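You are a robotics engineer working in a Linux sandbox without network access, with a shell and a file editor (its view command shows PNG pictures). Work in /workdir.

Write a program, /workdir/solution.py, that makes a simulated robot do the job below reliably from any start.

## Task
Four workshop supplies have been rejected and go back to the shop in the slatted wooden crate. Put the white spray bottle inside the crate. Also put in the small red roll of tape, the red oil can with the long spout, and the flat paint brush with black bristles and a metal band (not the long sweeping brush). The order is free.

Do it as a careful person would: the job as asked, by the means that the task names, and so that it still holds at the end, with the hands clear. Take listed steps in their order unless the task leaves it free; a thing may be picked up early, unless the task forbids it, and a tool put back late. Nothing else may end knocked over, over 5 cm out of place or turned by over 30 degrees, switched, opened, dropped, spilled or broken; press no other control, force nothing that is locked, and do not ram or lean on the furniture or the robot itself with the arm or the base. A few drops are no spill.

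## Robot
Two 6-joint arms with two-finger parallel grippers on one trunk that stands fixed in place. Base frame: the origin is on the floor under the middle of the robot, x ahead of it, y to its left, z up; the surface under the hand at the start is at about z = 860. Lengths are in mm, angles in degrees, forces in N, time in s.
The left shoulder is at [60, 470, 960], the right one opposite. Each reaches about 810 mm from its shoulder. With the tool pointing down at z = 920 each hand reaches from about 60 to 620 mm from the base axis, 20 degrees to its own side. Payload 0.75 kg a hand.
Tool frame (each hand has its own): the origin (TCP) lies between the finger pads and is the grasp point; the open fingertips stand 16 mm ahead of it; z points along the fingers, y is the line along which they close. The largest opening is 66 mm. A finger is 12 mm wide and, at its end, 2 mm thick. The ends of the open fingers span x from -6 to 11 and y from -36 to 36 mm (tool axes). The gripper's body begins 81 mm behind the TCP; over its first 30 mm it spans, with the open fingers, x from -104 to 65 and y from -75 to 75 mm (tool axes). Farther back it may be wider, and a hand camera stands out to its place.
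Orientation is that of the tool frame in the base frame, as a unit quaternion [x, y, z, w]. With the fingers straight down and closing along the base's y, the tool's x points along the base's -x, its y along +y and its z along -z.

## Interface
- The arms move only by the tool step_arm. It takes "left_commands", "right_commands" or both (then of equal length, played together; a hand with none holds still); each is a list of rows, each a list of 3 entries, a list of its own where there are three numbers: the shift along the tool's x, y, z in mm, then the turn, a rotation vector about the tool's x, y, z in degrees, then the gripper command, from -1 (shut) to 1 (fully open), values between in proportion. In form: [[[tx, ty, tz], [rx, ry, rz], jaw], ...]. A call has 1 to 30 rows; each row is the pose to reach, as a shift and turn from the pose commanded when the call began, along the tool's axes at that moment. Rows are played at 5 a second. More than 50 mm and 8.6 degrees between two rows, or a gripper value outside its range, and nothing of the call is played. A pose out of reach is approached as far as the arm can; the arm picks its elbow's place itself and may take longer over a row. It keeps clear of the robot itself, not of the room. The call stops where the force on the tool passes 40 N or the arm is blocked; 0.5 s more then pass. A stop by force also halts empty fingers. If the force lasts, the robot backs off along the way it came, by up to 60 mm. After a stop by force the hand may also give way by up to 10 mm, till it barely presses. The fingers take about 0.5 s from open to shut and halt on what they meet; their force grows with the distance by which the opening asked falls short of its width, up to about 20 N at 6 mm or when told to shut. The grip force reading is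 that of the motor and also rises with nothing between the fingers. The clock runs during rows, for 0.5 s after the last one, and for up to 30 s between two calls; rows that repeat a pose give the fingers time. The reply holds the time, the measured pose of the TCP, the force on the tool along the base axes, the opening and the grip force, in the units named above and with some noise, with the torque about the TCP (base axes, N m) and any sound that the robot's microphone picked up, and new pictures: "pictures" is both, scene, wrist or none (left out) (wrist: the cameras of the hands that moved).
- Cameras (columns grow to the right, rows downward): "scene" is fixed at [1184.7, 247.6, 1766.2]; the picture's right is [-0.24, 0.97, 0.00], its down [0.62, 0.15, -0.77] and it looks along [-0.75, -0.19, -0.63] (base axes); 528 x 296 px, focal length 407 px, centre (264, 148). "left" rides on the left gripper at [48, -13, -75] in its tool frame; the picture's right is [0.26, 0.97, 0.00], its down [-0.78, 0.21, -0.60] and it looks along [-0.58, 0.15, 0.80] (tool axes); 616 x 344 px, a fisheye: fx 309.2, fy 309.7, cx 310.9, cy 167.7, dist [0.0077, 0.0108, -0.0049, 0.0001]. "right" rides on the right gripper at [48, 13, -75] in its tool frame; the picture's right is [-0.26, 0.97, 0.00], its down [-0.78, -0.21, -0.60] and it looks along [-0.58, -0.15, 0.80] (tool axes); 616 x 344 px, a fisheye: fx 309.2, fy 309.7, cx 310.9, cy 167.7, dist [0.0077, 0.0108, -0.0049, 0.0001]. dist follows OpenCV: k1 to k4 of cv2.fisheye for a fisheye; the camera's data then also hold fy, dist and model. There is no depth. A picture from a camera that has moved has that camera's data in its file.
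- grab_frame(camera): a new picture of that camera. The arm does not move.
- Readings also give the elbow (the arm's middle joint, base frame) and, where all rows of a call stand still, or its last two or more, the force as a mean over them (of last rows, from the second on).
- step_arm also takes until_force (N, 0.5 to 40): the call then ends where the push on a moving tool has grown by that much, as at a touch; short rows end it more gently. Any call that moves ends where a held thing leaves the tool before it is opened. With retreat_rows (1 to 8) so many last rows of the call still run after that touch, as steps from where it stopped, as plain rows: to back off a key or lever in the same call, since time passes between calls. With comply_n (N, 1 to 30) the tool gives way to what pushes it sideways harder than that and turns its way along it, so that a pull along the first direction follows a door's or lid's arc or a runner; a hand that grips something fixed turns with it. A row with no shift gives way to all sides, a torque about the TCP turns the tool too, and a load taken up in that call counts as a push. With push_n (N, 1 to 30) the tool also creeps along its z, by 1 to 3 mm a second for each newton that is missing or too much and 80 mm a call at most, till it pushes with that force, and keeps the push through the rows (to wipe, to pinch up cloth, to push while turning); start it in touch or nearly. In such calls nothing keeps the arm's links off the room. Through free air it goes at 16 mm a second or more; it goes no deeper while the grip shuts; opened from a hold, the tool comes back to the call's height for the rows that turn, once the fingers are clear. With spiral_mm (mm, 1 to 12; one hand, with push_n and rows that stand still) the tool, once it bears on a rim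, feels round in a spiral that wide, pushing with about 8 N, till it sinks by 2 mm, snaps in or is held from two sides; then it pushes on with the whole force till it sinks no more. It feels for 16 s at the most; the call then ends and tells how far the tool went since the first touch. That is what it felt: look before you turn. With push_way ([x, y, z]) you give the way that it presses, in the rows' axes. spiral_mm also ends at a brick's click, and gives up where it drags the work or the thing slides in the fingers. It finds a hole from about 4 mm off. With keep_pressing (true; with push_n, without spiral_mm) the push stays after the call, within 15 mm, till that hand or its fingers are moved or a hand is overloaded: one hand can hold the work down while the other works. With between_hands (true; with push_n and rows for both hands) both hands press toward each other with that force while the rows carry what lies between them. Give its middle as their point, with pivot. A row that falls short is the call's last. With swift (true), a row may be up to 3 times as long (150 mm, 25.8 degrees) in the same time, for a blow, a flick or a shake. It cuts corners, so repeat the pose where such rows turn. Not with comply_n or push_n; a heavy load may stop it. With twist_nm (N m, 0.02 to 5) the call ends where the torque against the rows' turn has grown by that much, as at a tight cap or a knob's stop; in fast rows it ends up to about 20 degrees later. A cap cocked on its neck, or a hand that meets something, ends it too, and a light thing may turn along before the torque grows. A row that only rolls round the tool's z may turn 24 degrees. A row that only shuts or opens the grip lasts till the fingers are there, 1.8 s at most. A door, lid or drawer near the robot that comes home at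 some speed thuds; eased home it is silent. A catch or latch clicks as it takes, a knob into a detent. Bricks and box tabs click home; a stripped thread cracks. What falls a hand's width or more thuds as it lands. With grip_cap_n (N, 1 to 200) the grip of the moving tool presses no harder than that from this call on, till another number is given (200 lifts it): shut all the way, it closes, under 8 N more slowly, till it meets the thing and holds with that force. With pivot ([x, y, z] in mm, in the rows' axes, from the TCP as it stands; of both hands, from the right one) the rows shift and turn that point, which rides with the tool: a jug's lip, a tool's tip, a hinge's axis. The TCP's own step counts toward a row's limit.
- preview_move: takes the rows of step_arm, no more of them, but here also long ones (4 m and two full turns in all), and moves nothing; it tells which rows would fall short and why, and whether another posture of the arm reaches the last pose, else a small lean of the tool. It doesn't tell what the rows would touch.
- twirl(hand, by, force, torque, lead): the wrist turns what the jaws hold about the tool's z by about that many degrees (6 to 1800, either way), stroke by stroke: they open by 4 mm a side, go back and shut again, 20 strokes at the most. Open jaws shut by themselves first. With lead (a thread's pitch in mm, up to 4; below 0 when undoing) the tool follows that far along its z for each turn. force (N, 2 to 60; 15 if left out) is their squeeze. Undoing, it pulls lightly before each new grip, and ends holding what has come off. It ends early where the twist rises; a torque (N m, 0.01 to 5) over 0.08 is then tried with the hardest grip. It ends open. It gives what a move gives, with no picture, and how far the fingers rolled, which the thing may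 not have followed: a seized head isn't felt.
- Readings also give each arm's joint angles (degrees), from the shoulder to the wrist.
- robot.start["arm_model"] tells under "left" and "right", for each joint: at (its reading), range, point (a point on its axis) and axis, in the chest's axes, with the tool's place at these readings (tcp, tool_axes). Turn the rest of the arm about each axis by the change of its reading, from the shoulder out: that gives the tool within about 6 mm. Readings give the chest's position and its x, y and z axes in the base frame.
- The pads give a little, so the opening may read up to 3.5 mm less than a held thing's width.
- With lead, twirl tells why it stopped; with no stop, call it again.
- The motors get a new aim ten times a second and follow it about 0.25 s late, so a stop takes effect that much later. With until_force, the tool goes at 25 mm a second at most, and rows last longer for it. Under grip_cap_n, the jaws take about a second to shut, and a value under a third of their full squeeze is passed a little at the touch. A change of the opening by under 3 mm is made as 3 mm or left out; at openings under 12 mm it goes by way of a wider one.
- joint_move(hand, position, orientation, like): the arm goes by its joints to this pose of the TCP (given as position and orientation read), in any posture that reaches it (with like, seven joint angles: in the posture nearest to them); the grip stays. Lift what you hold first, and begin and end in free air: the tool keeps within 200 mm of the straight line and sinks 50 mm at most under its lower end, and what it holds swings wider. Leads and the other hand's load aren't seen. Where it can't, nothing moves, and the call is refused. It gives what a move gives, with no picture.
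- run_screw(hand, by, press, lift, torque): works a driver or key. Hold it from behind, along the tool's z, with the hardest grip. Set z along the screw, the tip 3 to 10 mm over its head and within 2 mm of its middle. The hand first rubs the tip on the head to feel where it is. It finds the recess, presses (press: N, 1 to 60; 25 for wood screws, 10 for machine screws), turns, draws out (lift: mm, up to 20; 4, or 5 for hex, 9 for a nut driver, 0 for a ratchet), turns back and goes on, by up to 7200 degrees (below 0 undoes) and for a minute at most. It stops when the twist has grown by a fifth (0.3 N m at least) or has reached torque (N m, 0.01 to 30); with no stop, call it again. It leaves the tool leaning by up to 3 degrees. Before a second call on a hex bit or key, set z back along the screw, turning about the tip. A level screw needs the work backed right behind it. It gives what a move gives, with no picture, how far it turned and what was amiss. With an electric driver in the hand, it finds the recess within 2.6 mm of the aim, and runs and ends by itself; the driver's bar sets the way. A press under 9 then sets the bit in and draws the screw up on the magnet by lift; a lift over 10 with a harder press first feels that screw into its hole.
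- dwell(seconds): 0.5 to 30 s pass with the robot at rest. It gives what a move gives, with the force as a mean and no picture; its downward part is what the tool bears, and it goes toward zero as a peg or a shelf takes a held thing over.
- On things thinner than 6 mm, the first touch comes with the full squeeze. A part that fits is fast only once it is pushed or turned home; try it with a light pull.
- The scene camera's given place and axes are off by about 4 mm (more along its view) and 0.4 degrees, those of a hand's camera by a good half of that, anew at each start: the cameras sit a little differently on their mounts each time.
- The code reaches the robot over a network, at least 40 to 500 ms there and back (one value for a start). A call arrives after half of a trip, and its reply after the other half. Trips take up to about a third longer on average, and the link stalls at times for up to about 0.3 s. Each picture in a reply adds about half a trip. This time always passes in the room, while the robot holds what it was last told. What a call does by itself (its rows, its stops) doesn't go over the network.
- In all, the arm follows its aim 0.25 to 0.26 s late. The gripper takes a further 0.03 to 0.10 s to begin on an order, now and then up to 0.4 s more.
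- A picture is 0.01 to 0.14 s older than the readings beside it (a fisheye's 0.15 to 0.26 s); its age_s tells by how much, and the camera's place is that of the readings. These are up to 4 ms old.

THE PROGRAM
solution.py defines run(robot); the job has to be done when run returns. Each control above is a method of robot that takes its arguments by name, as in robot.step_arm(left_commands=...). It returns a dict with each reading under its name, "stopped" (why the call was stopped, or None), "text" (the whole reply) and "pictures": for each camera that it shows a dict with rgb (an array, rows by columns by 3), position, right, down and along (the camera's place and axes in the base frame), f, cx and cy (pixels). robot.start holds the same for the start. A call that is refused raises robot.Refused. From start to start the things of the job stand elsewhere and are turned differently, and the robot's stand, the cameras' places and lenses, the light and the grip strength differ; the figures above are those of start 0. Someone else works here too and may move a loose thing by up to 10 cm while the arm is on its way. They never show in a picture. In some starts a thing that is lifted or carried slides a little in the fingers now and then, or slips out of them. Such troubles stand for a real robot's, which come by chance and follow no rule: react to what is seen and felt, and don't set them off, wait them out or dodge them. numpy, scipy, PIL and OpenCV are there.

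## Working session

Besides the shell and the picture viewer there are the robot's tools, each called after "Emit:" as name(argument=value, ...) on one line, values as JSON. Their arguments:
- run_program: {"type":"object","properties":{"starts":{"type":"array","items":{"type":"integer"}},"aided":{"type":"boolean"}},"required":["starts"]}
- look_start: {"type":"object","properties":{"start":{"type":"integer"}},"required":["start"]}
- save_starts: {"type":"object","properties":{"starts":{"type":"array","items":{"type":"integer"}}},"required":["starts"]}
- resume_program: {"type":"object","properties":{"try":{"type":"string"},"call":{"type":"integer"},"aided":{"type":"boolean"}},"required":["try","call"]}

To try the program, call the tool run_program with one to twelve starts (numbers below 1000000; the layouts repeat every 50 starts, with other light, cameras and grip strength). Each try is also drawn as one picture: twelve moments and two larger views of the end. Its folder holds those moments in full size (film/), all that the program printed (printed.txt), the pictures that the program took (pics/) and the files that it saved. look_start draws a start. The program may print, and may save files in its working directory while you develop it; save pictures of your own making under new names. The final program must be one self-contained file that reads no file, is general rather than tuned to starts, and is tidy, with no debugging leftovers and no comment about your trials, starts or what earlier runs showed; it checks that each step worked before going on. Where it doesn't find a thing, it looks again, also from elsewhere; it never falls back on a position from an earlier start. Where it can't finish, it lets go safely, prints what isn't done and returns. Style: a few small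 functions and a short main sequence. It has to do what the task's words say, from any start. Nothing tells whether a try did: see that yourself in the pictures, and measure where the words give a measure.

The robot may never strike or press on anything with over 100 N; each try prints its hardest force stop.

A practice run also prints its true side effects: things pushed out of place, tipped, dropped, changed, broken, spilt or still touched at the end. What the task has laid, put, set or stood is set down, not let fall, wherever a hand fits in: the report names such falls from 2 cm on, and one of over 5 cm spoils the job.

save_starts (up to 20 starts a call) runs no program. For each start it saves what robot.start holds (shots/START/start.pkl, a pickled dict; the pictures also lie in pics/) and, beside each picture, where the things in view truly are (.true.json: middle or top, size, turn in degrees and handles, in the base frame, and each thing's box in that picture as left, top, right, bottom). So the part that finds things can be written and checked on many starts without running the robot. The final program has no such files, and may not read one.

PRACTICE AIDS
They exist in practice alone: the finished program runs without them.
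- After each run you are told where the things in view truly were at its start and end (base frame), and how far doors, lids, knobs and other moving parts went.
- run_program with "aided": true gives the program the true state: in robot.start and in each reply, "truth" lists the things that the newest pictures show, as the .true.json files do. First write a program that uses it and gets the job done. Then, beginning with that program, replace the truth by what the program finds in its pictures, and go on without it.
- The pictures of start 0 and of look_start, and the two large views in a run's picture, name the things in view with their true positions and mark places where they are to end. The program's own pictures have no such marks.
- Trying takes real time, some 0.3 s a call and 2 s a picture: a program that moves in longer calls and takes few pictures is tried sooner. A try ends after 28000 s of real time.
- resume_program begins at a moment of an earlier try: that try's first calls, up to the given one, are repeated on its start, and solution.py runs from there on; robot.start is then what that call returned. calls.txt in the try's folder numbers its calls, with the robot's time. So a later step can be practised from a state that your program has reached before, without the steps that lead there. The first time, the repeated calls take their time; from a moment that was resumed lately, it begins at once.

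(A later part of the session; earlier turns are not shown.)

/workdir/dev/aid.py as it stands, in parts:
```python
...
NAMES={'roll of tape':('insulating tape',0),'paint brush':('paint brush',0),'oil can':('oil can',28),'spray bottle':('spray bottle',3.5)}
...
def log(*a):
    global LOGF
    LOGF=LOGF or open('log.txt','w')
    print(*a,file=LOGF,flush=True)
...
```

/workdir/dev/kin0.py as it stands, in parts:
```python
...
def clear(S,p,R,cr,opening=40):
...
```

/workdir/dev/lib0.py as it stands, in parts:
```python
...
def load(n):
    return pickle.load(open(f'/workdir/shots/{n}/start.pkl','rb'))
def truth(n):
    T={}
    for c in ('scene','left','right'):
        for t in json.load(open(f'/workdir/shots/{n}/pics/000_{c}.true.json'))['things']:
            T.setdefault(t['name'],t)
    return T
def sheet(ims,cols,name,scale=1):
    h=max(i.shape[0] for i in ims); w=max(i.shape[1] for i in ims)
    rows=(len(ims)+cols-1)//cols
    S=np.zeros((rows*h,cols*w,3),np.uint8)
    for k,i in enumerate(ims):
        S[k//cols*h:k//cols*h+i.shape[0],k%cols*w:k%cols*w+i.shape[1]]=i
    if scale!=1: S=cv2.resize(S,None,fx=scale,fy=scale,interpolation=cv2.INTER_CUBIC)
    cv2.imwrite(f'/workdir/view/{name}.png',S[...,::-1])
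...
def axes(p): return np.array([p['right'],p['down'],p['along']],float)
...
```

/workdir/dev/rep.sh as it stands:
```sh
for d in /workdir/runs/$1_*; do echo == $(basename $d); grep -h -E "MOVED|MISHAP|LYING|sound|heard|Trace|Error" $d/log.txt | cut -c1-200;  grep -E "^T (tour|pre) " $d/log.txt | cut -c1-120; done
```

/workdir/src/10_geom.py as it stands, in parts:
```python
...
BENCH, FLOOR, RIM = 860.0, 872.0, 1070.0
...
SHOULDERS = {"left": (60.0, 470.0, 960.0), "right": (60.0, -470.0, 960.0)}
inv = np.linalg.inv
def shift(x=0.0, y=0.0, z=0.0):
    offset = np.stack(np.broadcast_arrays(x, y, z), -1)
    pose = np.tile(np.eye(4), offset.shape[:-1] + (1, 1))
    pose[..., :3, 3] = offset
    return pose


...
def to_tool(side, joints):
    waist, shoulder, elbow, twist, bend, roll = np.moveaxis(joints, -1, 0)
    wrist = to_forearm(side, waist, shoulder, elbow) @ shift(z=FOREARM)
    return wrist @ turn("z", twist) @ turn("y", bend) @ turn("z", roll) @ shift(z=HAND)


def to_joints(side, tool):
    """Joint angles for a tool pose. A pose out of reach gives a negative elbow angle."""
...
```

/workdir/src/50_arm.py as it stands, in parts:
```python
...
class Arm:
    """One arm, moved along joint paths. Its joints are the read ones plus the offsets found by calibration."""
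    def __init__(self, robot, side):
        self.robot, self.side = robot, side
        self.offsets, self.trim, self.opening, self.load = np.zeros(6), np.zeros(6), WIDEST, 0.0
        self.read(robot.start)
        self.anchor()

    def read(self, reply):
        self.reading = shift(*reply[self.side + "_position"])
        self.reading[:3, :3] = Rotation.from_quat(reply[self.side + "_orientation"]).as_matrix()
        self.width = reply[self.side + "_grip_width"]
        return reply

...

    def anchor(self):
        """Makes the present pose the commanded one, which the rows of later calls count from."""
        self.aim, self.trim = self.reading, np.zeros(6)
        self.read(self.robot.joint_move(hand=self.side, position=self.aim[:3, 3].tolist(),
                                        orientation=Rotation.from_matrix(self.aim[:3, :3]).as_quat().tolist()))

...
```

Emit:
run_program(starts=[3,4,6,7,9,10,11,17], aided=true)

```text
start 3: the program ran to its end; ended at 213 s after 112 calls; force stops 0; side effects: none; picture: runs/007_start3/film.png
truly, at the start (base frame, mm): spray bottle middle [327.0, -175.0, 995.0], turned 7.0 degrees; wooden crate middle [470.0, 60.0, 965.0], turned -180.0 degrees; insulating tape middle [349.0, -452.0, 869.0], turned -35.0 degrees; oil can middle [403.0, 321.0, 953.0], turned 16.0 degrees; paint brush middle [374.0, 517.0, 868.0], turned 78.0 degrees; 9/16 inch spanner middle [565.0, 495.0, 864.0], turned -172.0 degrees; pine test block middle [535.0, 700.0, 879.0], turned -177.0 degrees; hex bolt middle [503.0, -221.0, 866.0], turned 83.0 degrees; flat washer middle [586.0, -322.0, 861.0], turned -169.0 degrees; lag screw middle [618.0, 427.0, 866.0], turned -93.0 degrees; lag screw middle [618.0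, 397.0, 866.0], turned -91.0 degrees
truly, at the end (base frame, mm): spray bottle middle [340.0, 69.0, 1007.0], turned 74.0 degrees; wooden crate middle [470.0, 60.0, 965.0], turned 180.0 degrees; insulating tape middle [389.0, 25.0, 881.0], turned -10.0 degrees; oil can middle [532.0, 139.0, 965.0], turned -170.0 degrees; paint brush middle [471.0, 63.0, 880.0], turned -39.0 degrees; 9/16 inch spanner middle [565.0, 495.0, 864.0], turned -172.0 degrees
truly, parts that move: spray bottle trigger turns from 0 (shut) to 20 (open) degrees: -0 at the start, -0 to -0 on the way, -0 at the end; hanger wheel turns from 0 (shut) to 360 (open) degrees: 0 at the start, 0 to 0 on the way, 0 at the end

start 4: the program ran to its end; ended at 242 s after 133 calls; force stops 0; side effects: none; picture: runs/007_start4/film.png
truly, at the start (base frame, mm): spray bottle middle [402.0, -330.0, 995.0], turned -132.0 degrees; wooden crate middle [470.0, -90.0, 965.0], turned -180.0 degrees; insulating tape middle [318.0, -456.0, 869.0], turned 44.0 degrees; oil can middle [328.0, 156.0, 953.0], turned 174.0 degrees; paint brush middle [342.0, 361.0, 868.0], turned -126.0 degrees; spray bottle trigger middle [426.0, -303.0, 1085.0], turned to -0.0 degrees (shut 0.0, open 20.0); hex bolt middle [482.0, -488.0, 888.0], turned -163.0 degrees; hex bolt middle [502.0, -423.0, 866.0], turned -109.0 degrees; hex bolt middle [503.0, -371.0, 866.0], turned 83.0 degrees; pine test block middle [535.0, 550.0, 879.0], turned -177.0 degrees; hex nut middle [538.0, -482.0, 864.0], turned 180.0 degrees; hex bolt middle [502.0, -304.0, 866.0], turned -143.0 degrees; hex nut middle [551.0, -394.0, 864.0], turned -134.0 degrees; hex nut middle [568.0, -419.0, 864.0], turned -157.0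 degrees; 9/16 inch spanner middle [565.0, 345.0, 864.0], turned -172.0 degrees; safety goggles middle [320.0, 790.0, 897.0], turned -80.0 degrees
truly, at the end (base frame, mm): spray bottle middle [349.0, -146.0, 1007.0], turned -88.0 degrees; wooden crate middle [470.0, -90.0, 965.0], turned -180.0 degrees; insulating tape middle [514.0, -76.0, 881.0], turned 44.0 degrees; oil can middle [445.0, -27.0, 965.0], turned 162.0 degrees; paint brush middle [399.0, -82.0, 880.0], turned -48.0 degrees; hex bolt middle [482.0, -488.0, 888.0], turned -163.0 degrees; spray bottle trigger middle [348.0, -109.0, 1097.0], turned to -0.0 degrees (shut 0.0, open 20.0); hex bolt middle [502.0, -423.0, 866.0], turned -109.0 degrees; hex bolt middle [503.0, -371.0, 866.0], turned 83.0 degrees; pine test block middle [535.0, 550.0, 879.0], turned -177.0 degrees; hex nut middle [538.0, -482.0, 864.0], turned 180.0 degrees; hex bolt middle [502.0, -304.0, 866.0], turned -143.0 degrees; hex nut middle [551.0, -394.0, 864.0], turned -134.0 degrees; hex nut middle [568.0, -419.0, 864.0], turned -157.0 degrees; safety goggles middle [320.0, 790.0, 897.0], turned -80.0 degrees; 9/16 inch spanner middle [565.0, 345.0, 864.0], turned -172.0 degrees
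truly, parts that move: spray bottle trigger turns from 0 (shut) to 20 (open) degrees: -0 at the start, -0 to -0 on the way, -0 at the end; hanger wheel turns from 0 (shut) to 360 (open) degrees: 0 at the start, 0 to 0 on the way, 0 at the end

start 6: the program ran to its end; ended at 200 s after 111 calls; force stops 0; side effects: none; picture: runs/007_start6/film.png
truly, at the start (base frame, mm): spray bottle middle [362.0, -276.0, 995.0], turned 160.0 degrees; wooden crate middle [520.0, -40.0, 965.0], turned -180.0 degrees; insulating tape middle [488.0, -535.0, 869.0], turned -82.0 degrees; oil can middle [499.0, 248.0, 953.0], turned 107.0 degrees; paint brush middle [302.0, 332.0, 868.0], turned 112.0 degrees; spray bottle trigger middle [397.0, -288.0, 1085.0], turned to -0.0 degrees (shut 0.0, open 20.0); hex bolt middle [532.0, -438.0, 888.0], turned -163.0 degrees; hex bolt middle [552.0, -373.0, 866.0], turned -109.0 degrees; hex bolt middle [553.0, -321.0, 866.0], turned 83.0 degrees; hex nut middle [588.0, -432.0, 864.0], turned 180.0 degrees; pine test block middle [585.0, 600.0, 879.0], turned -177.0 degrees; 9/16 inch spanner middle [615.0, 395.0, 864.0], turned -172.0 degrees; hex nut middle [601.0, -344.0, 864.0], turned -134.0 degrees; hex bolt middle [552.0, -254.0, 866.0], turned -143.0 degrees; hex nut middle [618.0, -369.0, 864.0], turned -157.0 degrees; safety goggles middle [370.0, 840.0, 897.0], turned -80.0 degrees
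truly, at the end (base frame, mm): spray bottle middle [388.0, -74.0, 1007.0], turned -103.0 degrees; wooden crate middle [520.0, -40.0, 965.0], turned 180.0 degrees; insulating tape middle [447.0, -94.0, 881.0], turned -62.0 degrees; oil can middle [534.0, 39.0, 965.0], turned -159.0 degrees; paint brush middle [502.0, -40.0, 880.0], turned -27.0 degrees; hex bolt middle [532.0, -438.0, 888.0], turned -163.0 degrees; hex bolt middle [552.0, -373.0, 866.0], turned -109.0 degrees; hex bolt middle [553.0, -321.0, 866.0], turned 83.0 degrees; hex nut middle [588.0, -432.0, 864.0], turned 180.0 degrees; pine test block middle [585.0, 600.0, 879.0], turned -177.0 degrees
truly, parts that move: spray bottle trigger turns from 0 (shut) to 20 (open) degrees: -0 at the start, -0 to -0 on the way, -0 at the end; hanger wheel turns from 0 (shut) to 360 (open) degrees: 0 at the start, 0 to 0 on the way, 0 at the end

start 7: the program ran to its end; ended at 243 s after 130 calls; force stops 3, the hardest at 48 N; side effects: none; picture: runs/007_start7/film.png
truly, at the start (base frame, mm): spray bottle middle [281.0, -362.0, 995.0], turned 158.0 degrees; wooden crate middle [470.0, -90.0, 965.0], turned -180.0 degrees; insulating tape middle [374.0, -508.0, 869.0], turned -147.0 degrees; oil can middle [439.0, 204.0, 953.0], turned -171.0 degrees; paint brush middle [274.0, 213.0, 868.0], turned -92.0 degrees; spray bottle trigger middle [315.0, -376.0, 1085.0], turned to -0.0 degrees (shut 0.0, open 20.0); hex bolt middle [482.0, -488.0, 888.0], turned -163.0 degrees; hex bolt middle [502.0, -423.0, 866.0], turned -109.0 degrees; hex bolt middle [503.0, -371.0, 866.0], turned 83.0 degrees; pine test block middle [535.0, 550.0, 879.0], turned -177.0 degrees; hex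 nut middle [538.0, -482.0, 864.0], turned 180.0 degrees; hex nut middle [551.0, -394.0, 864.0], turned -134.0 degrees; hex nut middle [568.0, -419.0, 864.0], turned -157.0 degrees; safety goggles middle [320.0, 790.0, 897.0], turned -80.0 degrees; 9/16 inch spanner middle [565.0, 345.0, 864.0], turned -172.0 degrees; flat washer middle [586.0, -472.0, 861.0], turned -169.0 degrees
truly, at the end (base frame, mm): spray bottle middle [352.0, -181.0, 1007.0], turned 177.0 degrees; wooden crate middle [470.0, -90.0, 965.0], turned -180.0 degrees; insulating tape middle [519.0, -130.0, 881.0], turned -127.0 degrees; oil can middle [432.0, -93.0, 965.0], turned 140.0 degrees; paint brush middle [265.0, 212.0, 868.0], turned -84.0 degrees; spray bottle trigger middle [389.0, -184.0, 1097.0], turned to -0.0 degrees (shut 0.0, open 20.0); hex bolt middle [482.0, -488.0, 888.0], turned -163.0 degrees; hex bolt middle [502.0, -423.0, 866.0], turned -109.0 degrees; hex bolt middle [503.0, -371.0, 866.0], turned 83.0 degrees; pine test block middle [535.0, 550.0, 879.0], turned -177.0 degrees; hex nut middle [538.0, -482.0, 864.0], turned 180.0 degrees; hex nut middle [551.0, -394.0, 864.0], turned -134.0 degrees; hex nut middle [568.0, -419.0, 864.0], turned -157.0 degrees; safety goggles middle [320.0, 790.0, 897.0], turned -80.0 degrees; flat washer middle [586.0, -472.0, 861.0], turned -169.0 degrees; 9/16 inch spanner middle [565.0, 345.0, 864.0], turned -172.0 degrees
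truly, parts that move: spray bottle trigger turns from 0 (shut) to 20 (open) degrees: -0 at the start, -0 to -0 on the way, -0 at the end

start 9: the program ran to its end; ended at 298 s after 137 calls; force stops 2, the hardest at 40 N; side effects: none; picture: runs/007_start9/film.png
truly, at the start (base frame, mm): spray bottle middle [361.0, -268.0, 995.0], turned 180.0 degrees; wooden crate middle [434.0, -21.0, 965.0], turned 5.0 degrees; insulating tape middle [485.0, -505.0, 869.0], turned 61.0 degrees; oil can middle [454.0, 238.0, 953.0], turned -175.0 degrees; paint brush middle [350.0, 419.0, 868.0], turned -93.0 degrees; spray bottle trigger middle [397.0, -268.0, 1085.0], turned to -0.0 degrees (shut 0.0, open 20.0); hex bolt middle [482.0, -438.0, 888.0], turned -163.0 degrees; hex bolt middle [502.0, -373.0, 866.0], turned -109.0 degrees; hex nut middle [538.0, -432.0, 864.0], turned 180.0 degrees; hex bolt middle [503.0, -321.0, 866.0], turned 83.0 degrees; pine test block middle [535.0, 600.0, 879.0], turned -177.0 degrees; 9/16 inch spanner middle [565.0, 395.0, 864.0], turned -172.0 degrees; hex nut middle [551.0, -344.0, 864.0], turned -134.0 degrees; hex nut middle [568.0, -369.0, 864.0], turned -157.0 degrees; hex bolt middle [502.0, -254.0, 866.0], turned -143.0 degrees; flat washer middle [586.0, -422.0, 861.0], turned -169.0 degrees
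truly, at the end (base frame, mm): spray bottle middle [415.0, -95.0, 1007.0], turned -160.0 degrees; wooden crate middle [434.0, -21.0, 965.0], turned 5.0 degrees; insulating tape middle [351.0, -37.0, 881.0], turned 138.0 degrees; oil can middle [328.0, 65.0, 965.0], turned 177.0 degrees; paint brush middle [473.0, -3.0, 880.0], turned -49.0 degrees; hex bolt middle [482.0, -438.0, 888.0], turned -163.0 degrees; hex bolt middle [502.0, -373.0, 866.0], turned -109.0 degrees; hex nut middle [538.0, -432.0, 864.0], turned 180.0 degrees; hex bolt middle [503.0, -321.0, 866.0], turned 83.0 degrees; pine test block middle [535.0, 600.0, 879.0], turned -177.0 degrees; spray bottle trigger middle [449.0, -82.0, 1097.0], turned to -0.0 degrees (shut 0.0, open 20.0); 9/16 inch spanner middle [565.0, 395.0, 864.0], turned -172.0 degrees; hex nut middle [551.0, -344.0, 864.0], turned -134.0 degrees; hex nut middle [568.0, -369.0, 864.0], turned -157.0 degrees; hex bolt middle [502.0, -254.0, 866.0], turned -143.0 degrees; flat washer middle [586.0, -422.0, 861.0], turned -169.0 degrees
truly, parts that move: spray bottle trigger turns from 0 (shut) to 20 (open) degrees: -0 at the start, -0 to -0 on the way, -0 at the end; hanger wheel turns from 0 (shut) to 360 (open) degrees: 0 at the start, 0 to 0 on the way, 0 at the end

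start 10: the program ran to its end; ended at 197 s after 106 calls; force stops 1, the hardest at 40 N; side effects: spray was dropped, not set down; spray bottle was let fall 6 cm into its place; picture: runs/007_start10/film.png
truly, at the start (base frame, mm): spray bottle middle [337.0, -298.0, 995.0], turned -109.0 degrees; wooden crate middle [470.0, -40.0, 965.0], turned -180.0 degrees; insulating tape middle [460.0, -500.0, 869.0], turned -2.0 degrees; oil can middle [347.0, 209.0, 953.0], turned 175.0 degrees; paint brush middle [341.0, 394.0, 868.0], turned -177.0 degrees; spray bottle trigger middle [349.0, -263.0, 1085.0], turned to -0.0 degrees (shut 0.0, open 20.0); hex bolt middle [482.0, -438.0, 888.0], turned -163.0 degrees; hex nut middle [538.0, -432.0, 864.0], turned 180.0 degrees; pine test block middle [535.0, 600.0, 879.0], turned -177.0 degrees; 9/16 inch spanner middle [565.0, 395.0, 864.0], turned -172.0 degrees; flat washer middle [586.0, -422.0, 861.0], turned -169.0 degrees; hex bolt middle [502.0, -254.0, 866.0], turned -143.0 degrees; flat washer middle [614.0, -397.0, 861.0], turned -158.0 degrees; sanding block middle [630.0, 560.0, 875.0], turned -94.0 degrees; flat washer middle [629.0, -438.0, 861.0], turned -180.0 degrees; flat washer middle [604.0, -339.0, 861.0], turned -136.0 degrees
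truly, at the end (base frame, mm): spray bottle middle [594.0, -85.0, 991.0], turned -157.0 degrees; wooden crate middle [470.0, -40.0, 965.0], turned 180.0 degrees; insulating tape middle [385.0, -50.0, 881.0], turned 62.0 degrees; oil can middle [507.0, -127.0, 965.0], turned 148.0 degrees; paint brush middle [409.0, 10.0, 880.0], turned 150.0 degrees; hex bolt middle [482.0, -438.0, 888.0], turned -163.0 degrees; pine test block middle [535.0, 600.0, 879.0], turned -177.0 degrees; hex nut middle [538.0, -432.0, 864.0], turned 180.0 degrees; hex bolt middle [503.0, -321.0, 866.0], turned 83.0 degrees; 9/16 inch spanner middle [565.0, 395.0, 864.0], turned -172.0 degrees
truly, parts that move: spray bottle trigger turns from 0 (shut) to 20 (open) degrees: -0 at the start, -0 to -0 on the way, -0 at the end; hanger wheel turns from 0 (shut) to 360 (open) degrees: 0 at the start, 0 to 0 on the way, 0 at the end

start 11: the program ran to its end; ended at 165 s after 90 calls; force stops 0; side effects: none; picture: runs/007_start11/film.png
truly, at the start (base frame, mm): spray bottle middle [332.0, -297.0, 995.0], turned -3.0 degrees; wooden crate middle [449.0, -26.0, 965.0], turned 172.0 degrees; insulating tape middle [300.0, -381.0, 869.0], turned 82.0 degrees; oil can middle [449.0, 231.0, 953.0], turned 176.0 degrees; paint brush middle [344.0, 399.0, 868.0], turned -54.0 degrees; spray bottle trigger middle [295.0, -295.0, 1085.0], turned to -0.0 degrees (shut 0.0, open 20.0); hex bolt middle [482.0, -438.0, 888.0], turned -163.0 degrees; hex bolt middle [502.0, -373.0, 866.0], turned -109.0 degrees; hex nut middle [538.0, -432.0, 864.0], turned 180.0 degrees; hex bolt middle [503.0, -321.0, 866.0], turned 83.0 degrees; pine test block middle [535.0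, 600.0, 879.0], turned -177.0 degrees; 9/16 inch spanner middle [565.0, 395.0, 864.0], turned -172.0 degrees; hex nut middle [551.0, -344.0, 864.0], turned -134.0 degrees; hex nut middle [568.0, -369.0, 864.0], turned -157.0 degrees; flat washer middle [586.0, -422.0, 861.0], turned -169.0 degrees; hex bolt middle [502.0, -254.0, 866.0], turned -143.0 degrees
truly, at the end (base frame, mm): spray bottle middle [336.0, -230.0, 986.0], turned -7.0 degrees; wooden crate middle [449.0, -26.0, 965.0], turned 172.0 degrees; insulating tape middle [362.0, -25.0, 881.0], turned 112.0 degrees; oil can middle [543.0, 12.0, 965.0], turned -167.0 degrees; paint brush middle [442.0, -25.0, 880.0], turned -61.0 degrees; spray bottle trigger middle [304.0, -177.0, 1062.0], turned to -0.0 degrees (shut 0.0, open 20.0); hex bolt middle [482.0, -438.0, 888.0], turned -163.0 degrees; hex bolt middle [502.0, -373.0, 866.0], turned -109.0 degrees; hex nut middle [538.0, -432.0, 864.0], turned 180.0 degrees; hex bolt middle [503.0, -321.0, 866.0], turned 83.0 degrees; pine test block middle [535.0, 600.0, 879.0], turned -177.0 degrees; 9/16 inch spanner middle [565.0, 395.0, 864.0], turned -172.0 degrees; hex nut middle [551.0, -344.0, 864.0], turned -134.0 degrees; hex nut middle [568.0, -369.0, 864.0], turned -157.0 degrees
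truly, parts that move: spray bottle trigger turns from 0 (shut) to 20 (open) degrees: -0 at the start, -0 to -0 on the way, -0 at the end; hanger wheel turns from 0 (shut) to 360 (open) degrees: 0 at the start, 0 to 0 on the way, 0 at the end

start 17: the program ran to its end; ended at 222 s after 114 calls; force stops 0; side effects: none; picture: runs/007_start17/film.png
truly, at the start (base frame, mm): spray bottle middle [427.0, -330.0, 995.0], turned 124.0 degrees; wooden crate middle [520.0, -90.0, 965.0], turned -180.0 degrees; insulating tape middle [496.0, -582.0, 869.0], turned 144.0 degrees; oil can middle [442.0, 128.0, 953.0], turned 174.0 degrees; paint brush middle [380.0, 350.0, 868.0], turned -134.0 degrees; spray bottle trigger middle [448.0, -360.0, 1085.0], turned to -0.0 degrees (shut 0.0, open 20.0); hex bolt middle [532.0, -488.0, 888.0], turned -163.0 degrees; hex bolt middle [552.0, -423.0, 866.0], turned -109.0 degrees; hex bolt middle [553.0, -371.0, 866.0], turned 83.0 degrees; pine test block middle [585.0, 550.0, 879.0], turned -177.0 degrees; safety goggles middle [370.0, 790.0, 897.0], turned -80.0 degrees; hex nut middle [588.0, -482.0, 864.0], turned 180.0 degrees; hex bolt middle [552.0, -304.0, 866.0], turned -143.0 degrees; hex nut middle [601.0, -394.0, 864.0], turned -134.0 degrees; hex nut middle [618.0, -419.0, 864.0], turned -157.0 degrees; 9/16 inch spanner middle [615.0, 345.0, 864.0], turned -172.0 degrees
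truly, at the end (base frame, mm): spray bottle middle [478.0, -165.0, 1007.0], turned -177.0 degrees; wooden crate middle [520.0, -90.0, 965.0], turned 180.0 degrees; insulating tape middle [429.0, -90.0, 881.0], turned -157.0 degrees; oil can middle [565.0, -93.0, 965.0], turned 161.0 degrees; paint brush middle [300.0, 7.0, 970.0], turned 14.0 degrees; spray bottle trigger middle [515.0, -163.0, 1097.0], turned to -0.0 degrees (shut 0.0, open 20.0); hex bolt middle [532.0, -488.0, 888.0], turned -163.0 degrees; hex bolt middle [552.0, -423.0, 866.0], turned -109.0 degrees; hex bolt middle [553.0, -371.0, 866.0], turned 83.0 degrees; pine test block middle [585.0, 550.0, 879.0], turned -177.0 degrees; safety goggles middle [370.0, 790.0, 897.0], turned -80.0 degrees; hex nut middle [588.0, -482.0, 864.0], turned 180.0 degrees
truly, parts that move: spray bottle trigger turns from 0 (shut) to 20 (open) degrees: -0 at the start, -0 to -0 on the way, -0 at the end
```

```bash
cd /workdir; dev/rep.sh 007 | cut -c1-170; for n in 4 9 11 17; do echo "=== $n"; grep -B3 -A5 "^MISHAP" runs/007_start$n/log.txt | grep -v -E "grab_frame|^M |dwell" | cut -c1-130; done
```

```text
== 007_start10
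MISHAP stopped in row 14 (right hand): the force on the tool passed its limit at 40 N (the readings are from after the stop); the commanded pose is now the measured one
LYING
== 007_start11
LYING
== 007_start17
MOVED
MOVED
T pre insulating tape [462.0, -557.0, 870.0] 143.0 0 [860.0, 879.0]
T pre insulating tape [430.0, -532.0, 869.0] 146.0 0 [860.0, 879.0]
== 007_start3
== 007_start4
MISHAP stopped in row 5 (right hand): the held thing left the tool; the commanded pose is now the measured one
MISHAP stopped in row 5 (right hand): the held thing left the tool; the commanded pose is now the measured one
== 007_start6
== 007_start7
MOVED
MOVED
MISHAP stopped in row 1 (left hand): the force on the tool passed its limit at 48 N (the readings are from after the stop); the commanded pose is now the measured one
MISHAP stopped in row 1 (left hand): the force on the tool passed its limit at 47 N (the readings are from after the stop); the commanded pose is now the measured one
MISHAP stopped in row 1 (left hand): the force on the tool passed its limit at 44 N (the readings are from after the stop); the commanded pose is now the measured one
T pre insulating tape [337.0, -558.0, 869.0] -142.0 0 [860.0, 879.0]
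T pre insulating tape [323.0, -576.0, 869.0] -142.0 0 [860.0, 879.0]
== 007_start9
MOVED
MOVED
MISHAP stopped in row 5 (left hand): the force on the tool passed its limit at 40 N (the readings are from after the stop); the commanded pose is now the measured one
MISHAP stopped in row 5 (left hand): the force on the tool passed its limit at 40 N (the readings are from after the stop); the commanded pose is now the measured one
T pre insulating tape [533.0, -522.0, 869.0] 61.0 0 [860.0, 879.0]
T pre insulating tape [545.0, -526.0, 869.0] 61.0 0 [860.0, 879.0]
=== 4
   #96 step_arm right 3 t 178.4 p [ 396.4 -336.5 1112.1] f [-2.6 -2.5  2.9] w 24.1 26.9  
   #97 step_arm right 5 t 180.4 p [ 396.3 -335.2 1153.9] f [1.1 0.9 3.7] w 0.0 19.7 stopped in row 5 (right hand): the held thing 
MISHAP stopped in row 5 (right hand): the held thing left the tool; the commanded pose is now the measured one
T mishap spray bottle [398.0, -333.0, 995.0] -134.0 0 [860.0, 1130.0]
--
   #108 step_arm right 3 t 198.3 p [ 391.8 -339.6 1112.3] f [-3.3 -3.   3.4] w 24.1 27.2  
   #109 step_arm right 5 t 200.3 p [ 392.  -339.  1151.9] f [2.5 2.  3.6] w 0.0 21.1 stopped in row 5 (right hand): the held thing
MISHAP stopped in row 5 (right hand): the held thing left the tool; the commanded pose is now the measured one
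T mishap spray bottle [397.0, -336.0, 995.0] -136.0 0 [860.0, 1130.0]
=== 9
   #80 step_arm left 5 t 162.9 p [ 412.9  235.4 1009. ] f [-22.1  11.3  20.6] w 65.9 0.1  
   #81 step_arm left 5 t 164.6 p [ 417.2  231.2 1009.4] f [ 3.6 -1.3  1.8] w 65.9 0.0 stopped in row 5 (left hand): the force on t
MISHAP stopped in row 5 (left hand): the force on the tool passed its limit at 40 N (the readings are from after the stop); the co
T mishap oil can [485.0, 232.0, 953.0] -161.0 0 [860.0, 1046.0]
--
   #91 step_arm left 5 t 193.2 p [ 442.8  218.2 1008.1] f [-19.8   7.4  18.8] w 65.9 0.0  
   #92 step_arm left 5 t 195.2 p [ 449.5  212.6 1010.8] f [ 4.3 -4.6  4. ] w 65.9 0.2 stopped in row 5 (left hand): the force on t
MISHAP stopped in row 5 (left hand): the force on the tool passed its limit at 40 N (the readings are from after the stop); the co
T mishap oil can [508.0, 230.0, 953.0] -142.0 0 [860.0, 1046.0]
=== 11
=== 17
```

```bash
cd /workdir; echo 7; grep -A9 "^P paint" runs/007_start7/log.txt | head -10| cut -c1-210; echo 9;  grep -A6 "^P oil" runs/007_start9/log.txt | cut -c1-200 | grep -v -E "grab|^M|gap"; echo 10; grep -A18 "^P spray" runs/007_start10/log.txt | grep -v -E "grab" | cut -c1-170; echo 11; grep -E "^(T|P|gap)" runs/007_start11/log.txt | sed -n 6,16p | cut -c1-170; echo 17; grep -A30 "^P paint" runs/007_start17/log.txt | grep -v -E "grab" | cut -c1-170
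```

```text
7
P paint brush 0 (array([  0.9,  25.8,   0. , -72.3,   6.9, -64.4,  13.8,   8. ]), [array([90.9, 90.4, 11.9, 17.4, 31.3, 12. ]), array(0.2), array(95.1), array(13.8)])
gap 43.22627815371516
   #57 step_arm left 20 t 99.9 p [276.1 302.9 994.4] f [0.7 1.5 7.1] w 66.0 0.1  
   #58 step_arm left 4 t 101.4 p [275.7 274.2 932.7] f [2.4 1.2 7.7] w 66.0 0.2  
   #59 grab_frame {'camera': 'left'}
M pre [-0.5 -2.3 -0.5]
   #60 step_arm left 5 t 103.3 p [275.  257.1 893.5] f [3.2 1.4 7.9] w 48.0 0.2  
M near [-0.5  0.1  0.8]
   #61 step_arm left 3 t 104.6 p [276.2 252.8 883.9] f [-1.6 15.4 32. ] w 49.1 3.6  
M at [0.9 2.3 4.7]
9
P oil can 0 (array([  0.8,  42.7, -29.3,   0.3, -76. , -52.5,   0. ,   3.1]), [array([67.5, 84.5, 34.6, 41.4, 14.7, 21.5]), array(1.1), array(51.2), array(2.1)])
   #78 step_arm left 19 t 160.6 p [ 382.6  255.4 1013.2] f [-0.2  0.7  6.9] w 65.9 0.0  
   #80 step_arm left 5 t 162.9 p [ 412.9  235.4 1009. ] f [-22.1  11.3  20.6] w 65.9 0.1  
--
P oil can 0 (array([  0.5,  44.7, -34.9, -17.6, -76.5, -44.3,   0. ,   0.1]), [array([40.9, 53.7, 32.6, 35.8, 23.6, 12. ]), array(1.1), array(90.), array(0.1)])
   #89 step_arm left 20 t 190.9 p [ 409.7  233.4 1012.3] f [ 1.5 -0.4  5.4] w 65.9 0.1  
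   #91 step_arm left 5 t 193.2 p [ 442.8  218.2 1008.1] f [-19.8   7.4  18.8] w 65.9 0.0  
--
P oil can 1 (array([   0.6,    5.5,    0. , -103.7,   79.6,   -7.1,    0. ,    0.1]), [array([19.8, 43.3, 25.2, 35.3, 22.5,  inf]), array(3.7), array(125.8), array(0.)])
   #100 step_arm left 18 t 221.4 p [ 481.4  211.3 1067.9] f [-0.7  0.4  4.6] w 65.9 0.0  
   #102 step_arm left 5 t 223.7 p [ 487.8  215.6 1021.4] f [ 19.9 -14.4   6.8] w 40.2 0.0  
10
P spray bottle 0 (array([  1.2,  59.9,   0. , 118.2, -61.5,  35.7,   0. ,   0. ]), [array([87.5, 85.7, 34.4, 82.9, 27.4,  inf]), array(1.2), array(90.4), array(0.)])
gap 26.214353018537984
   #89 step_arm right 20 t 167.6 p [ 316.8 -352.6 1156.3] f [ 0.5 -0.3  5.6] w 65.8 0.1  
   #90 step_arm right 1 t 168.5 p [ 315.7 -357.7 1140.4] f [-0.8 -1.8  5.7] w 65.8 0.0  
M pre [-1.  -0.7  0.3]
   #92 step_arm right 5 t 170.4 p [ 329.8 -320.3 1117.3] f [-0.8 -2.9  6.6] w 65.8 0.1  
M near [ 0.4 -0.2 -0.2]
   #93 step_arm right 3 t 171.7 p [ 333.9 -307.6 1111. ] f [ 0.1 -2.3  6.5] w 65.8 0.0  
M at [0.3 0.3 1. ]
   #94 step_arm right 3 t 173.4 p [ 334.1 -307.2 1110.8] f [-0.6 -1.1  5.9] w 32.5 29.2  
   #95 step_arm right 5 t 175.1 p [ 334.7 -308.7 1145.5] f [ -1.    0.7 -16.4] w 32.5 28.6  
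M lifted [ 0.6 -1.5 -5.3]
gap 14.337022891704905
   #96 step_arm right 20 t 180.8 p [ 365.9 -116.4 1375.1] f [ -9.3 -10.5 -24.2] w 32.5 28.6  
   #97 step_arm right 5 t 182.5 p [ 425.9  -48.3 1307.2] f [-16.1 -18.3 -27.5] w 32.5 29.2  
T mid spray bottle [436.0, -35.0, 1200.0] -125.0 2 [1064.0, 1336.0]
M mid [ 1.8  3.2 -4.9]
11
P roll of tape 0 (array([  1.2,  13.2, 124.4, -87.6, -10.7,  55.2,   0.9,   0. ]), [array([33.4, 54.5, 21.4, 39.7, 72.7, 12. ]), array(0.), array(25.2), array(0.9)])
gap 43.607471742743506
gap -33.984319016217576
T mid insulating tape [291.0, -300.0, 1129.0] 91.0 11 [1112.0, 1147.0]
T mid spray bottle [332.0, -277.0, 997.0] -3.0 8 [859.0, 1134.0]
T above insulating tape [361.0, -27.0, 906.0] 111.0 9 [890.0, 922.0]
T above spray bottle [336.0, -224.0, 988.0] -6.0 31 [856.0, 1120.0]
T after insulating tape [362.0, -25.0, 881.0] 112.0 0 [872.0, 891.0]
T after spray bottle [336.0, -230.0, 986.0] -7.0 33 [856.0, 1116.0]
gap 31.141495777276234
P paint brush 0 (array([  0.5,  24.1,   0. ,  -6. ,   7. , -54. ,  13.4,   7.9]), [array([91.1, 90.4, 19.2, 27.8, 36.3, 12. ]), array(0.), array(98.7), array(13.4)])
17
P paint brush 1 (array([   0.8,   30. ,    0. , -149.7,   98.3,   -0.3,    2.4,   -7.6]), [array([70. , 62. , 11.7, 13.7,  4.6, 57. ]), array(0.), array(240.8), array(10.
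gap 40.90317980920963
   #57 step_arm left 20 t 103.1 p [ 384.1  445.  1045.5] f [-14.4  -1.7  -4. ] w 66.0 0.1  
   #58 step_arm left 10 t 105.8 p [459.2 431.  929.3] f [ 2.8 -1.6  5.6] w 66.0 0.1  
M pre [-1.4 -2.4 -1.6]
   #60 step_arm left 5 t 107.7 p [444.  415.6 891.1] f [7.2 0.4 3.3] w 54.0 0.1  
M near [-0.9 -1.7 -0.8]
   #61 step_arm left 3 t 109.0 p [440.3 412.6 880.9] f [3.9 0.4 5.9] w 54.0 0.1  
M at [0.6 0.7 2. ]
   #62 step_arm left 3 t 110.5 p [439.8 411.9 880.2] f [0.  0.6 4.1] w 30.0 33.2  
   #63 step_arm left 5 t 112.2 p [440.8 411.9 916.9] f [-0.6 -0.1 -8. ] w 30.0 33.6  
M lifted [ 1.   0.  -3.3]
gap -4.378810027804548
   #64 step_arm left 20 t 117.5 p [ 440.5  284.5 1182. ] f [ 2.3  0.1 -6.2] w 30.0 32.6  
   #65 step_arm left 11 t 120.3 p [ 330.    95.1 1200.2] f [ -6.9  15.1 -16.4] w 30.0 33.2  
T mid paint brush [400.0, 45.0, 1195.0] -34.0 4 [1180.0, 1210.0]
M mid [-0.9  1.4 -0.1]
   #67 step_arm left 20 t 125.3 p [ 274.3  -64.5 1018.5] f [-1.2 -3.4  7.1] w 30.4 32.7  
   #68 step_arm left 8 t 127.5 p [280.3   7.7 915.6] f [ 0.4 -0.3  3.4] w 30.0 33.0  
T above paint brush [299.0, 9.0, 981.0] 7.0 80 [871.0, 1091.0]
M above [-2.  -1.  -0.6]
want [370.3   8.3 907.6]
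   #70 step_arm left 4 t 129.3 p [282.4   5.2 902.6] f [-2.7 -6.  15.9] w 30.0 33.1  
M down [ 0.1 -3.5 11.4]
   #71 step_arm left 3 t 131.6 p [282.5   5.  902.7] f [ 1.1 -2.7  1.6] w 49.2 0.2  
   #72 step_arm left 5 t 133.2 p [281.1   5.9 938.4] f [ 0.4  1.1 -8.7] w 49.2 0.1  
   #73 step_arm left 3 t 134.7 p [281.2   5.8 940.4] f [-1.2  2.6 -7.8] w 66.0 0.1  
```

```bash
cd /workdir; cat > src/30_camera.py <<'E'


FINGER_OUTLINES = [[(0, 96), (226, 68), (228, 104), (116, 344), (0, 344)],
                   [(408, 112), (560, 210), (622, 220), (622, 344), (414, 344), (388, 145)]]


def camera_pose(picture):
    pose = shift(*picture["position"])
    pose[:3, :3] = Rotation.from_matrix(np.c_[picture["right"], picture["down"], picture["along"]]).as_matrix()
    return pose


class View:
    """A picture and where it was taken from: by an arm's hand camera with the fingers open, or by the scene camera."""

    def __init__(self, picture, arm=None):
        self.rgb, self.arm, self.given = np.ascontiguousarray(picture["rgb"], np.uint8), arm, camera_pose(picture)
        self.focal = np.array([picture["f"], picture.get("fy", picture["f"])])
        self.centre = np.array([picture["cx"], picture["cy"]])
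        self.angles = np.linspace(0, np.pi if arm else 1.4, 1000)
        self.radii = np.tan(self.angles)
        self.clear = np.ones(self.rgb.shape[:2], np.uint8)
        if arm:
            self.radii = self.angles * np.polyval([*picture["dist"][::-1], 1], np.minimum(self.angles, 1.3) ** 2)
            self.joints = to_joints(arm.side, self.given @ inv(arm.mount))
            for outline in FINGER_OUTLINES:
                cv2.fillPoly(self.clear, [np.array([(u if arm.side == "left" else 621 - u, v) for u, v in outline])], 0)

    @property
    def pose(self):
        return self.arm.camera(self.joints) if self.arm else self.given

    def pixels(self, points):
        pose = self.pose
        local = (points - pose[:3, 3]) @ pose[:3, :3]
        across = np.hypot(local[..., 0], local[..., 1]) + 1e-9
        radius = np.interp(np.arctan2(across, local[..., 2]), self.angles, self.radii)
        return self.centre + self.focal * local[..., :2] * (radius / across)[..., None]

    def rays(self, pixels):
        """Unit directions in the camera's own axes."""
        flat = (pixels - self.centre) / self.focal
        radius = np.linalg.norm(flat, axis=-1, keepdims=True) + 1e-9
        angle = np.interp(radius, self.radii, self.angles)
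        return np.concatenate([flat / radius * np.sin(angle), np.cos(angle)], -1)

    def sample(self, image, points):
        """Values of an image-sized array where the points appear, zero outside the picture and on the fingers."""
        pixels = np.clip(self.pixels(points), -9, 999).astype(np.float32).reshape(-1, points.shape[-2], 2)
        masked = image * (self.clear if image.ndim == 2 else self.clear[..., None])
        return cv2.remap(masked.astype(np.float32), pixels, None, cv2.INTER_LINEAR).reshape(points.shape[:-1] + image.shape[2:])


def features(view):
    grey = cv2.resize(cv2.cvtColor(view.rgb, cv2.COLOR_RGB2GRAY), None, fx=2, fy=2, interpolation=cv2.INTER_CUBIC)
    mask = cv2.erode(cv2.resize(view.clear, None, fx=2, fy=2), np.ones((13, 13)))
    keys, marks = cv2.SIFT_create(1500, contrastThreshold=0.012).detectAndCompute(grey, mask)
    return view.rays(np.array([key.pt for key in keys]) / 2 - 0.25), np.sqrt(marks / marks.sum(1, keepdims=True))


def matches(views):
    """For each feature seen twice: the two views' numbers and its ray in each."""
    found, numbers, rays = [features(view) for view in views], [], []
    for i, j in zip(*np.triu_indices(len(views), 1)):
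        apart = np.sqrt(np.maximum(2 - 2 * found[i][1] @ found[j][1].T, 0))
        best, (nearest, second) = apart.argmin(1), np.partition(apart, 1, axis=1)[:, :2].T
        sure = (nearest < 0.78 * second) & (apart.argmin(0)[best] == np.arange(len(best)))
        numbers += [(i, j)] * sure.sum()
        rays.append(np.stack([found[i][0][sure], found[j][0][best[sure]]], 1))
    return np.array(numbers), np.concatenate(rays)


def calibrate(arm, views):
    """Finds the arm's joint offsets and its camera's seat so that the views agree and the bench lies where it is."""
    numbers, rays = matches(views)
    joints, spread = np.array([view.joints for view in views]), np.array([0.3, 0.8, 0.8, 2.5, 2.5, 2.5] + [0.3] * 3 + [2.0] * 3)

    def misfits(guess):
        arm.offsets, arm.seat = (guess * spread)[:6], shift(*(guess * spread)[9:])
        arm.seat[:3, :3] = Rotation.from_rotvec((guess * spread)[6:9], degrees=True).as_matrix()
        poses = arm.camera(joints)[numbers]
        first, second = np.einsum("nkij,nkj->kni", poses[..., :3, :3], rays)
        base = poses[:, 1, :3, 3] - poses[:, 0, :3, 3]
        normal = np.cross(base, first + second)
        normal /= np.linalg.norm(normal, axis=1, keepdims=True)
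        on_bench = first * ((BENCH - poses[:, 0, 2, 3]) / np.minimum(first[:, 2], -0.2))[:, None] - base
        on_bench /= np.linalg.norm(on_bench, axis=1, keepdims=True)
        return 310 * np.array([((first - second) * normal).sum(1), (np.cross(on_bench, second) * normal).sum(1)])

    guess = np.zeros(12)
    for scale in (20, 12, 8, 5, 3, 2, 1.5, 1, 0.7, 0.7):
        now = (misfits(guess) / scale) ** 2
        weights = np.array([1 / (1 + now[0]), 0.6 / (1 + now.sum(0))]) / (2 * scale)
        guess = least_squares(lambda v: np.r_[(misfits(v) * weights).ravel(), v], guess, max_nfev=4).x
    calibrate.info = guess * spread, len(numbers), (np.abs(misfits(guess)[0]) < 1).sum(), (np.abs(misfits(guess)) < 1).all(0).sum()
    return (np.abs(misfits(guess)[0]) < 1).sum()
E
python3 - <<'E'
s=open('/workdir/src/50_arm.py').read()
s=s.replace('''        self.read(robot.start)
''','''        self.read(robot.start)
        self.mount, self.seat = inv(self.reading) @ camera_pose(robot.start["pictures"][side]), np.eye(4)
''')
s=s.replace('''    def anchor(self):''','''    def camera(self, read_joints):
        return to_tool(self.side, read_joints + self.offsets) @ self.mount @ self.seat

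    def look(self):
        return View(self.robot.grab_frame(camera=self.side)["pictures"][self.side], self)

    def anchor(self):''')
open('/workdir/src/50_arm.py','w').write(s)
E
cat > dev/vis0.py <<'E'
import sys,time,glob,re; sys.path.insert(0,'/workdir/dev')
import lib0; from lib0 import load,sheet
for f in sorted(glob.glob('/workdir/src/[1-5]*.py')): exec(compile(open(f).read(),f,'exec'))
exec(open('/workdir/dev/aid.py').read())
Arm.anchor=lambda s: None
class Run:
    """views of an aided run, tagged by the log"""
    def __init__(s,d):
        s.n=int(d.split('start')[-1]); s.start=load(s.n); s.L=pickle.load(open(d+'/log.pkl','rb')); s.d=d
        s.arms={k:Arm(s,k) for k in SHOULDERS}; s.V=[]; T=dict(lib0.truth(s.n)); s.T0=None
        lines=open(d+'/log.txt').read().split('\n'); cur=None; name=None
        for l in lines:
            m=re.match(r'   #(\d+) grab_frame',l)
            if l.startswith('P '): name=[k for k in NAMES if k in l][0]
            if m:
                _,kw,r=s.L[int(m[1])-1]; cam=kw['camera']; T=dict(T); T.update({t['name']:t for t in r.get('truth',[])})
                cur=View(r['pictures'][cam],s.arms.get(cam)); cur.T=T; cur.cam=cam; cur.name=name; cur.all=r.get('truth',[])
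            elif cur and l.startswith('M '): cur.tag=l.split()[1]; s.V.append(cur); cur=None
    def tour(s,side): return [v for v in s.V if v.tag=='tour' and v.cam==side]
    def cal(s):
        import os
        f=s.d+'/cal.pkl'
        if not os.path.exists(f):
            for k,a in s.arms.items(): calibrate(a,s.tour(k))
            pickle.dump({k:(a.offsets,a.seat) for k,a in s.arms.items()},open(f,'wb'))
        for k,v in pickle.load(open(f,'rb')).items(): s.arms[k].offsets,s.arms[k].seat=v
        return s
RUNS=sorted(glob.glob('/workdir/runs/007_*'),key=lambda d:int(d.split('start')[-1]))
if __name__=='__main__':
  for d in RUNS:
    R=Run(d)
    for side,arm in R.arms.items():
        t0=time.time(); calibrate(arm,R.tour(side)); print(R.n,side[0],*calibrate.info,'%.1fs'%(time.time()-t0))
  sheet([v.rgb*(1+v.clear[...,None])//2 if 0 else v.rgb for v in R.tour('left')+R.tour('right')+[R.V[0]]],4,'a',.8)
E
OMP_NUM_THREADS=1 python3 dev/vis0.py
```

```text
3 l [ 0.   0.5 -0.9 -2.   0.6  1.6 -0.   0.1  0.1  1.1 -0.5 -0.3] 1098 661 172 1.4s
3 r [-0.   0.1 -0.2 -3.1 -0.5 -0.1  0.3 -0.1 -0.  -0.9 -0.8  2. ] 1780 1263 167 1.4s
4 l [ 0.   0.5 -0.4 -2.4 -1.6 -0.8 -0.4  0.1  0.   3.2 -0.4  0.9] 1259 408 112 1.4s
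4 r [ 0.   1.1 -0.   2.4 -2.8  0.3  0.3 -0.2 -0.1 -0.7 -2.3 -2.3] 1317 603 204 1.4s
6 l [-0.   0.3  0.   1.6 -1.2 -2.2  0.2  0.2  0.1  0.2 -1.3 -1.9] 1788 471 3 1.4s
6 r [ 0.  -0.4 -0.   0.2  0.7 -3.9  0.3 -0.  -0.1 -0.4 -0.5 -0.4] 1450 429 93 1.3s
7 l [-0.   0.6 -0.8  3.5  1.5 -0.4 -0.   0.   0.   0.4  1.  -5.4] 2017 1559 824 1.2s
7 r [-0.   0.4 -0.9  1.2  0.7 -4.3  0.3  0.  -0.1  0.1 -1.  -1.6] 1770 1203 319 1.1s
9 l [ 0.  -0.2  0.2  0.6  2.3  1.   0.1  0.1  0.   1.7  0.2  0.8] 1293 948 397 1.2s
9 r [ 0.   0.9 -0.4  1.2 -1.6  0.2  0.1  0.2  0.1  1.3 -2.5  2.5] 1599 1074 456 1.2s
10 l [-0.   1.4 -1.7 -2.3  0.  -0.  -0.   0.2  0.1  0.9 -0.3 -3.9] 2094 1586 622 1.3s
10 r [-0.   0.1 -0.8 -3.8  0.4  4.2  0.5 -0.   0.   1.3 -2.5 -3.5] 1772 1003 220 1.2s
11 l [ 0.   0.5 -0.5  0.9 -1.1 -3.2 -0.1  0.1 -0.   1.8 -1.1 -1.1] 1145 337 37 1.3s
11 r [ 0.  -0.1 -0.3 -0.2  0.6  0.4  0.3  0.1  0.1  0.4 -2.  -2. ] 1150 334 50 1.2s
17 l [ 0.   0.6 -1.3 -1.4 -0.6  0.5 -0.3 -0.  -0.  -0.4 -2.4 -1.9] 2037 1576 754 1.3s
17 r [-0.   0.9 -0.2  3.   2.1  3.5  0.3 -0.1 -0.   1.4 -2.4 -3.4] 1331 839 212 1.3s
```

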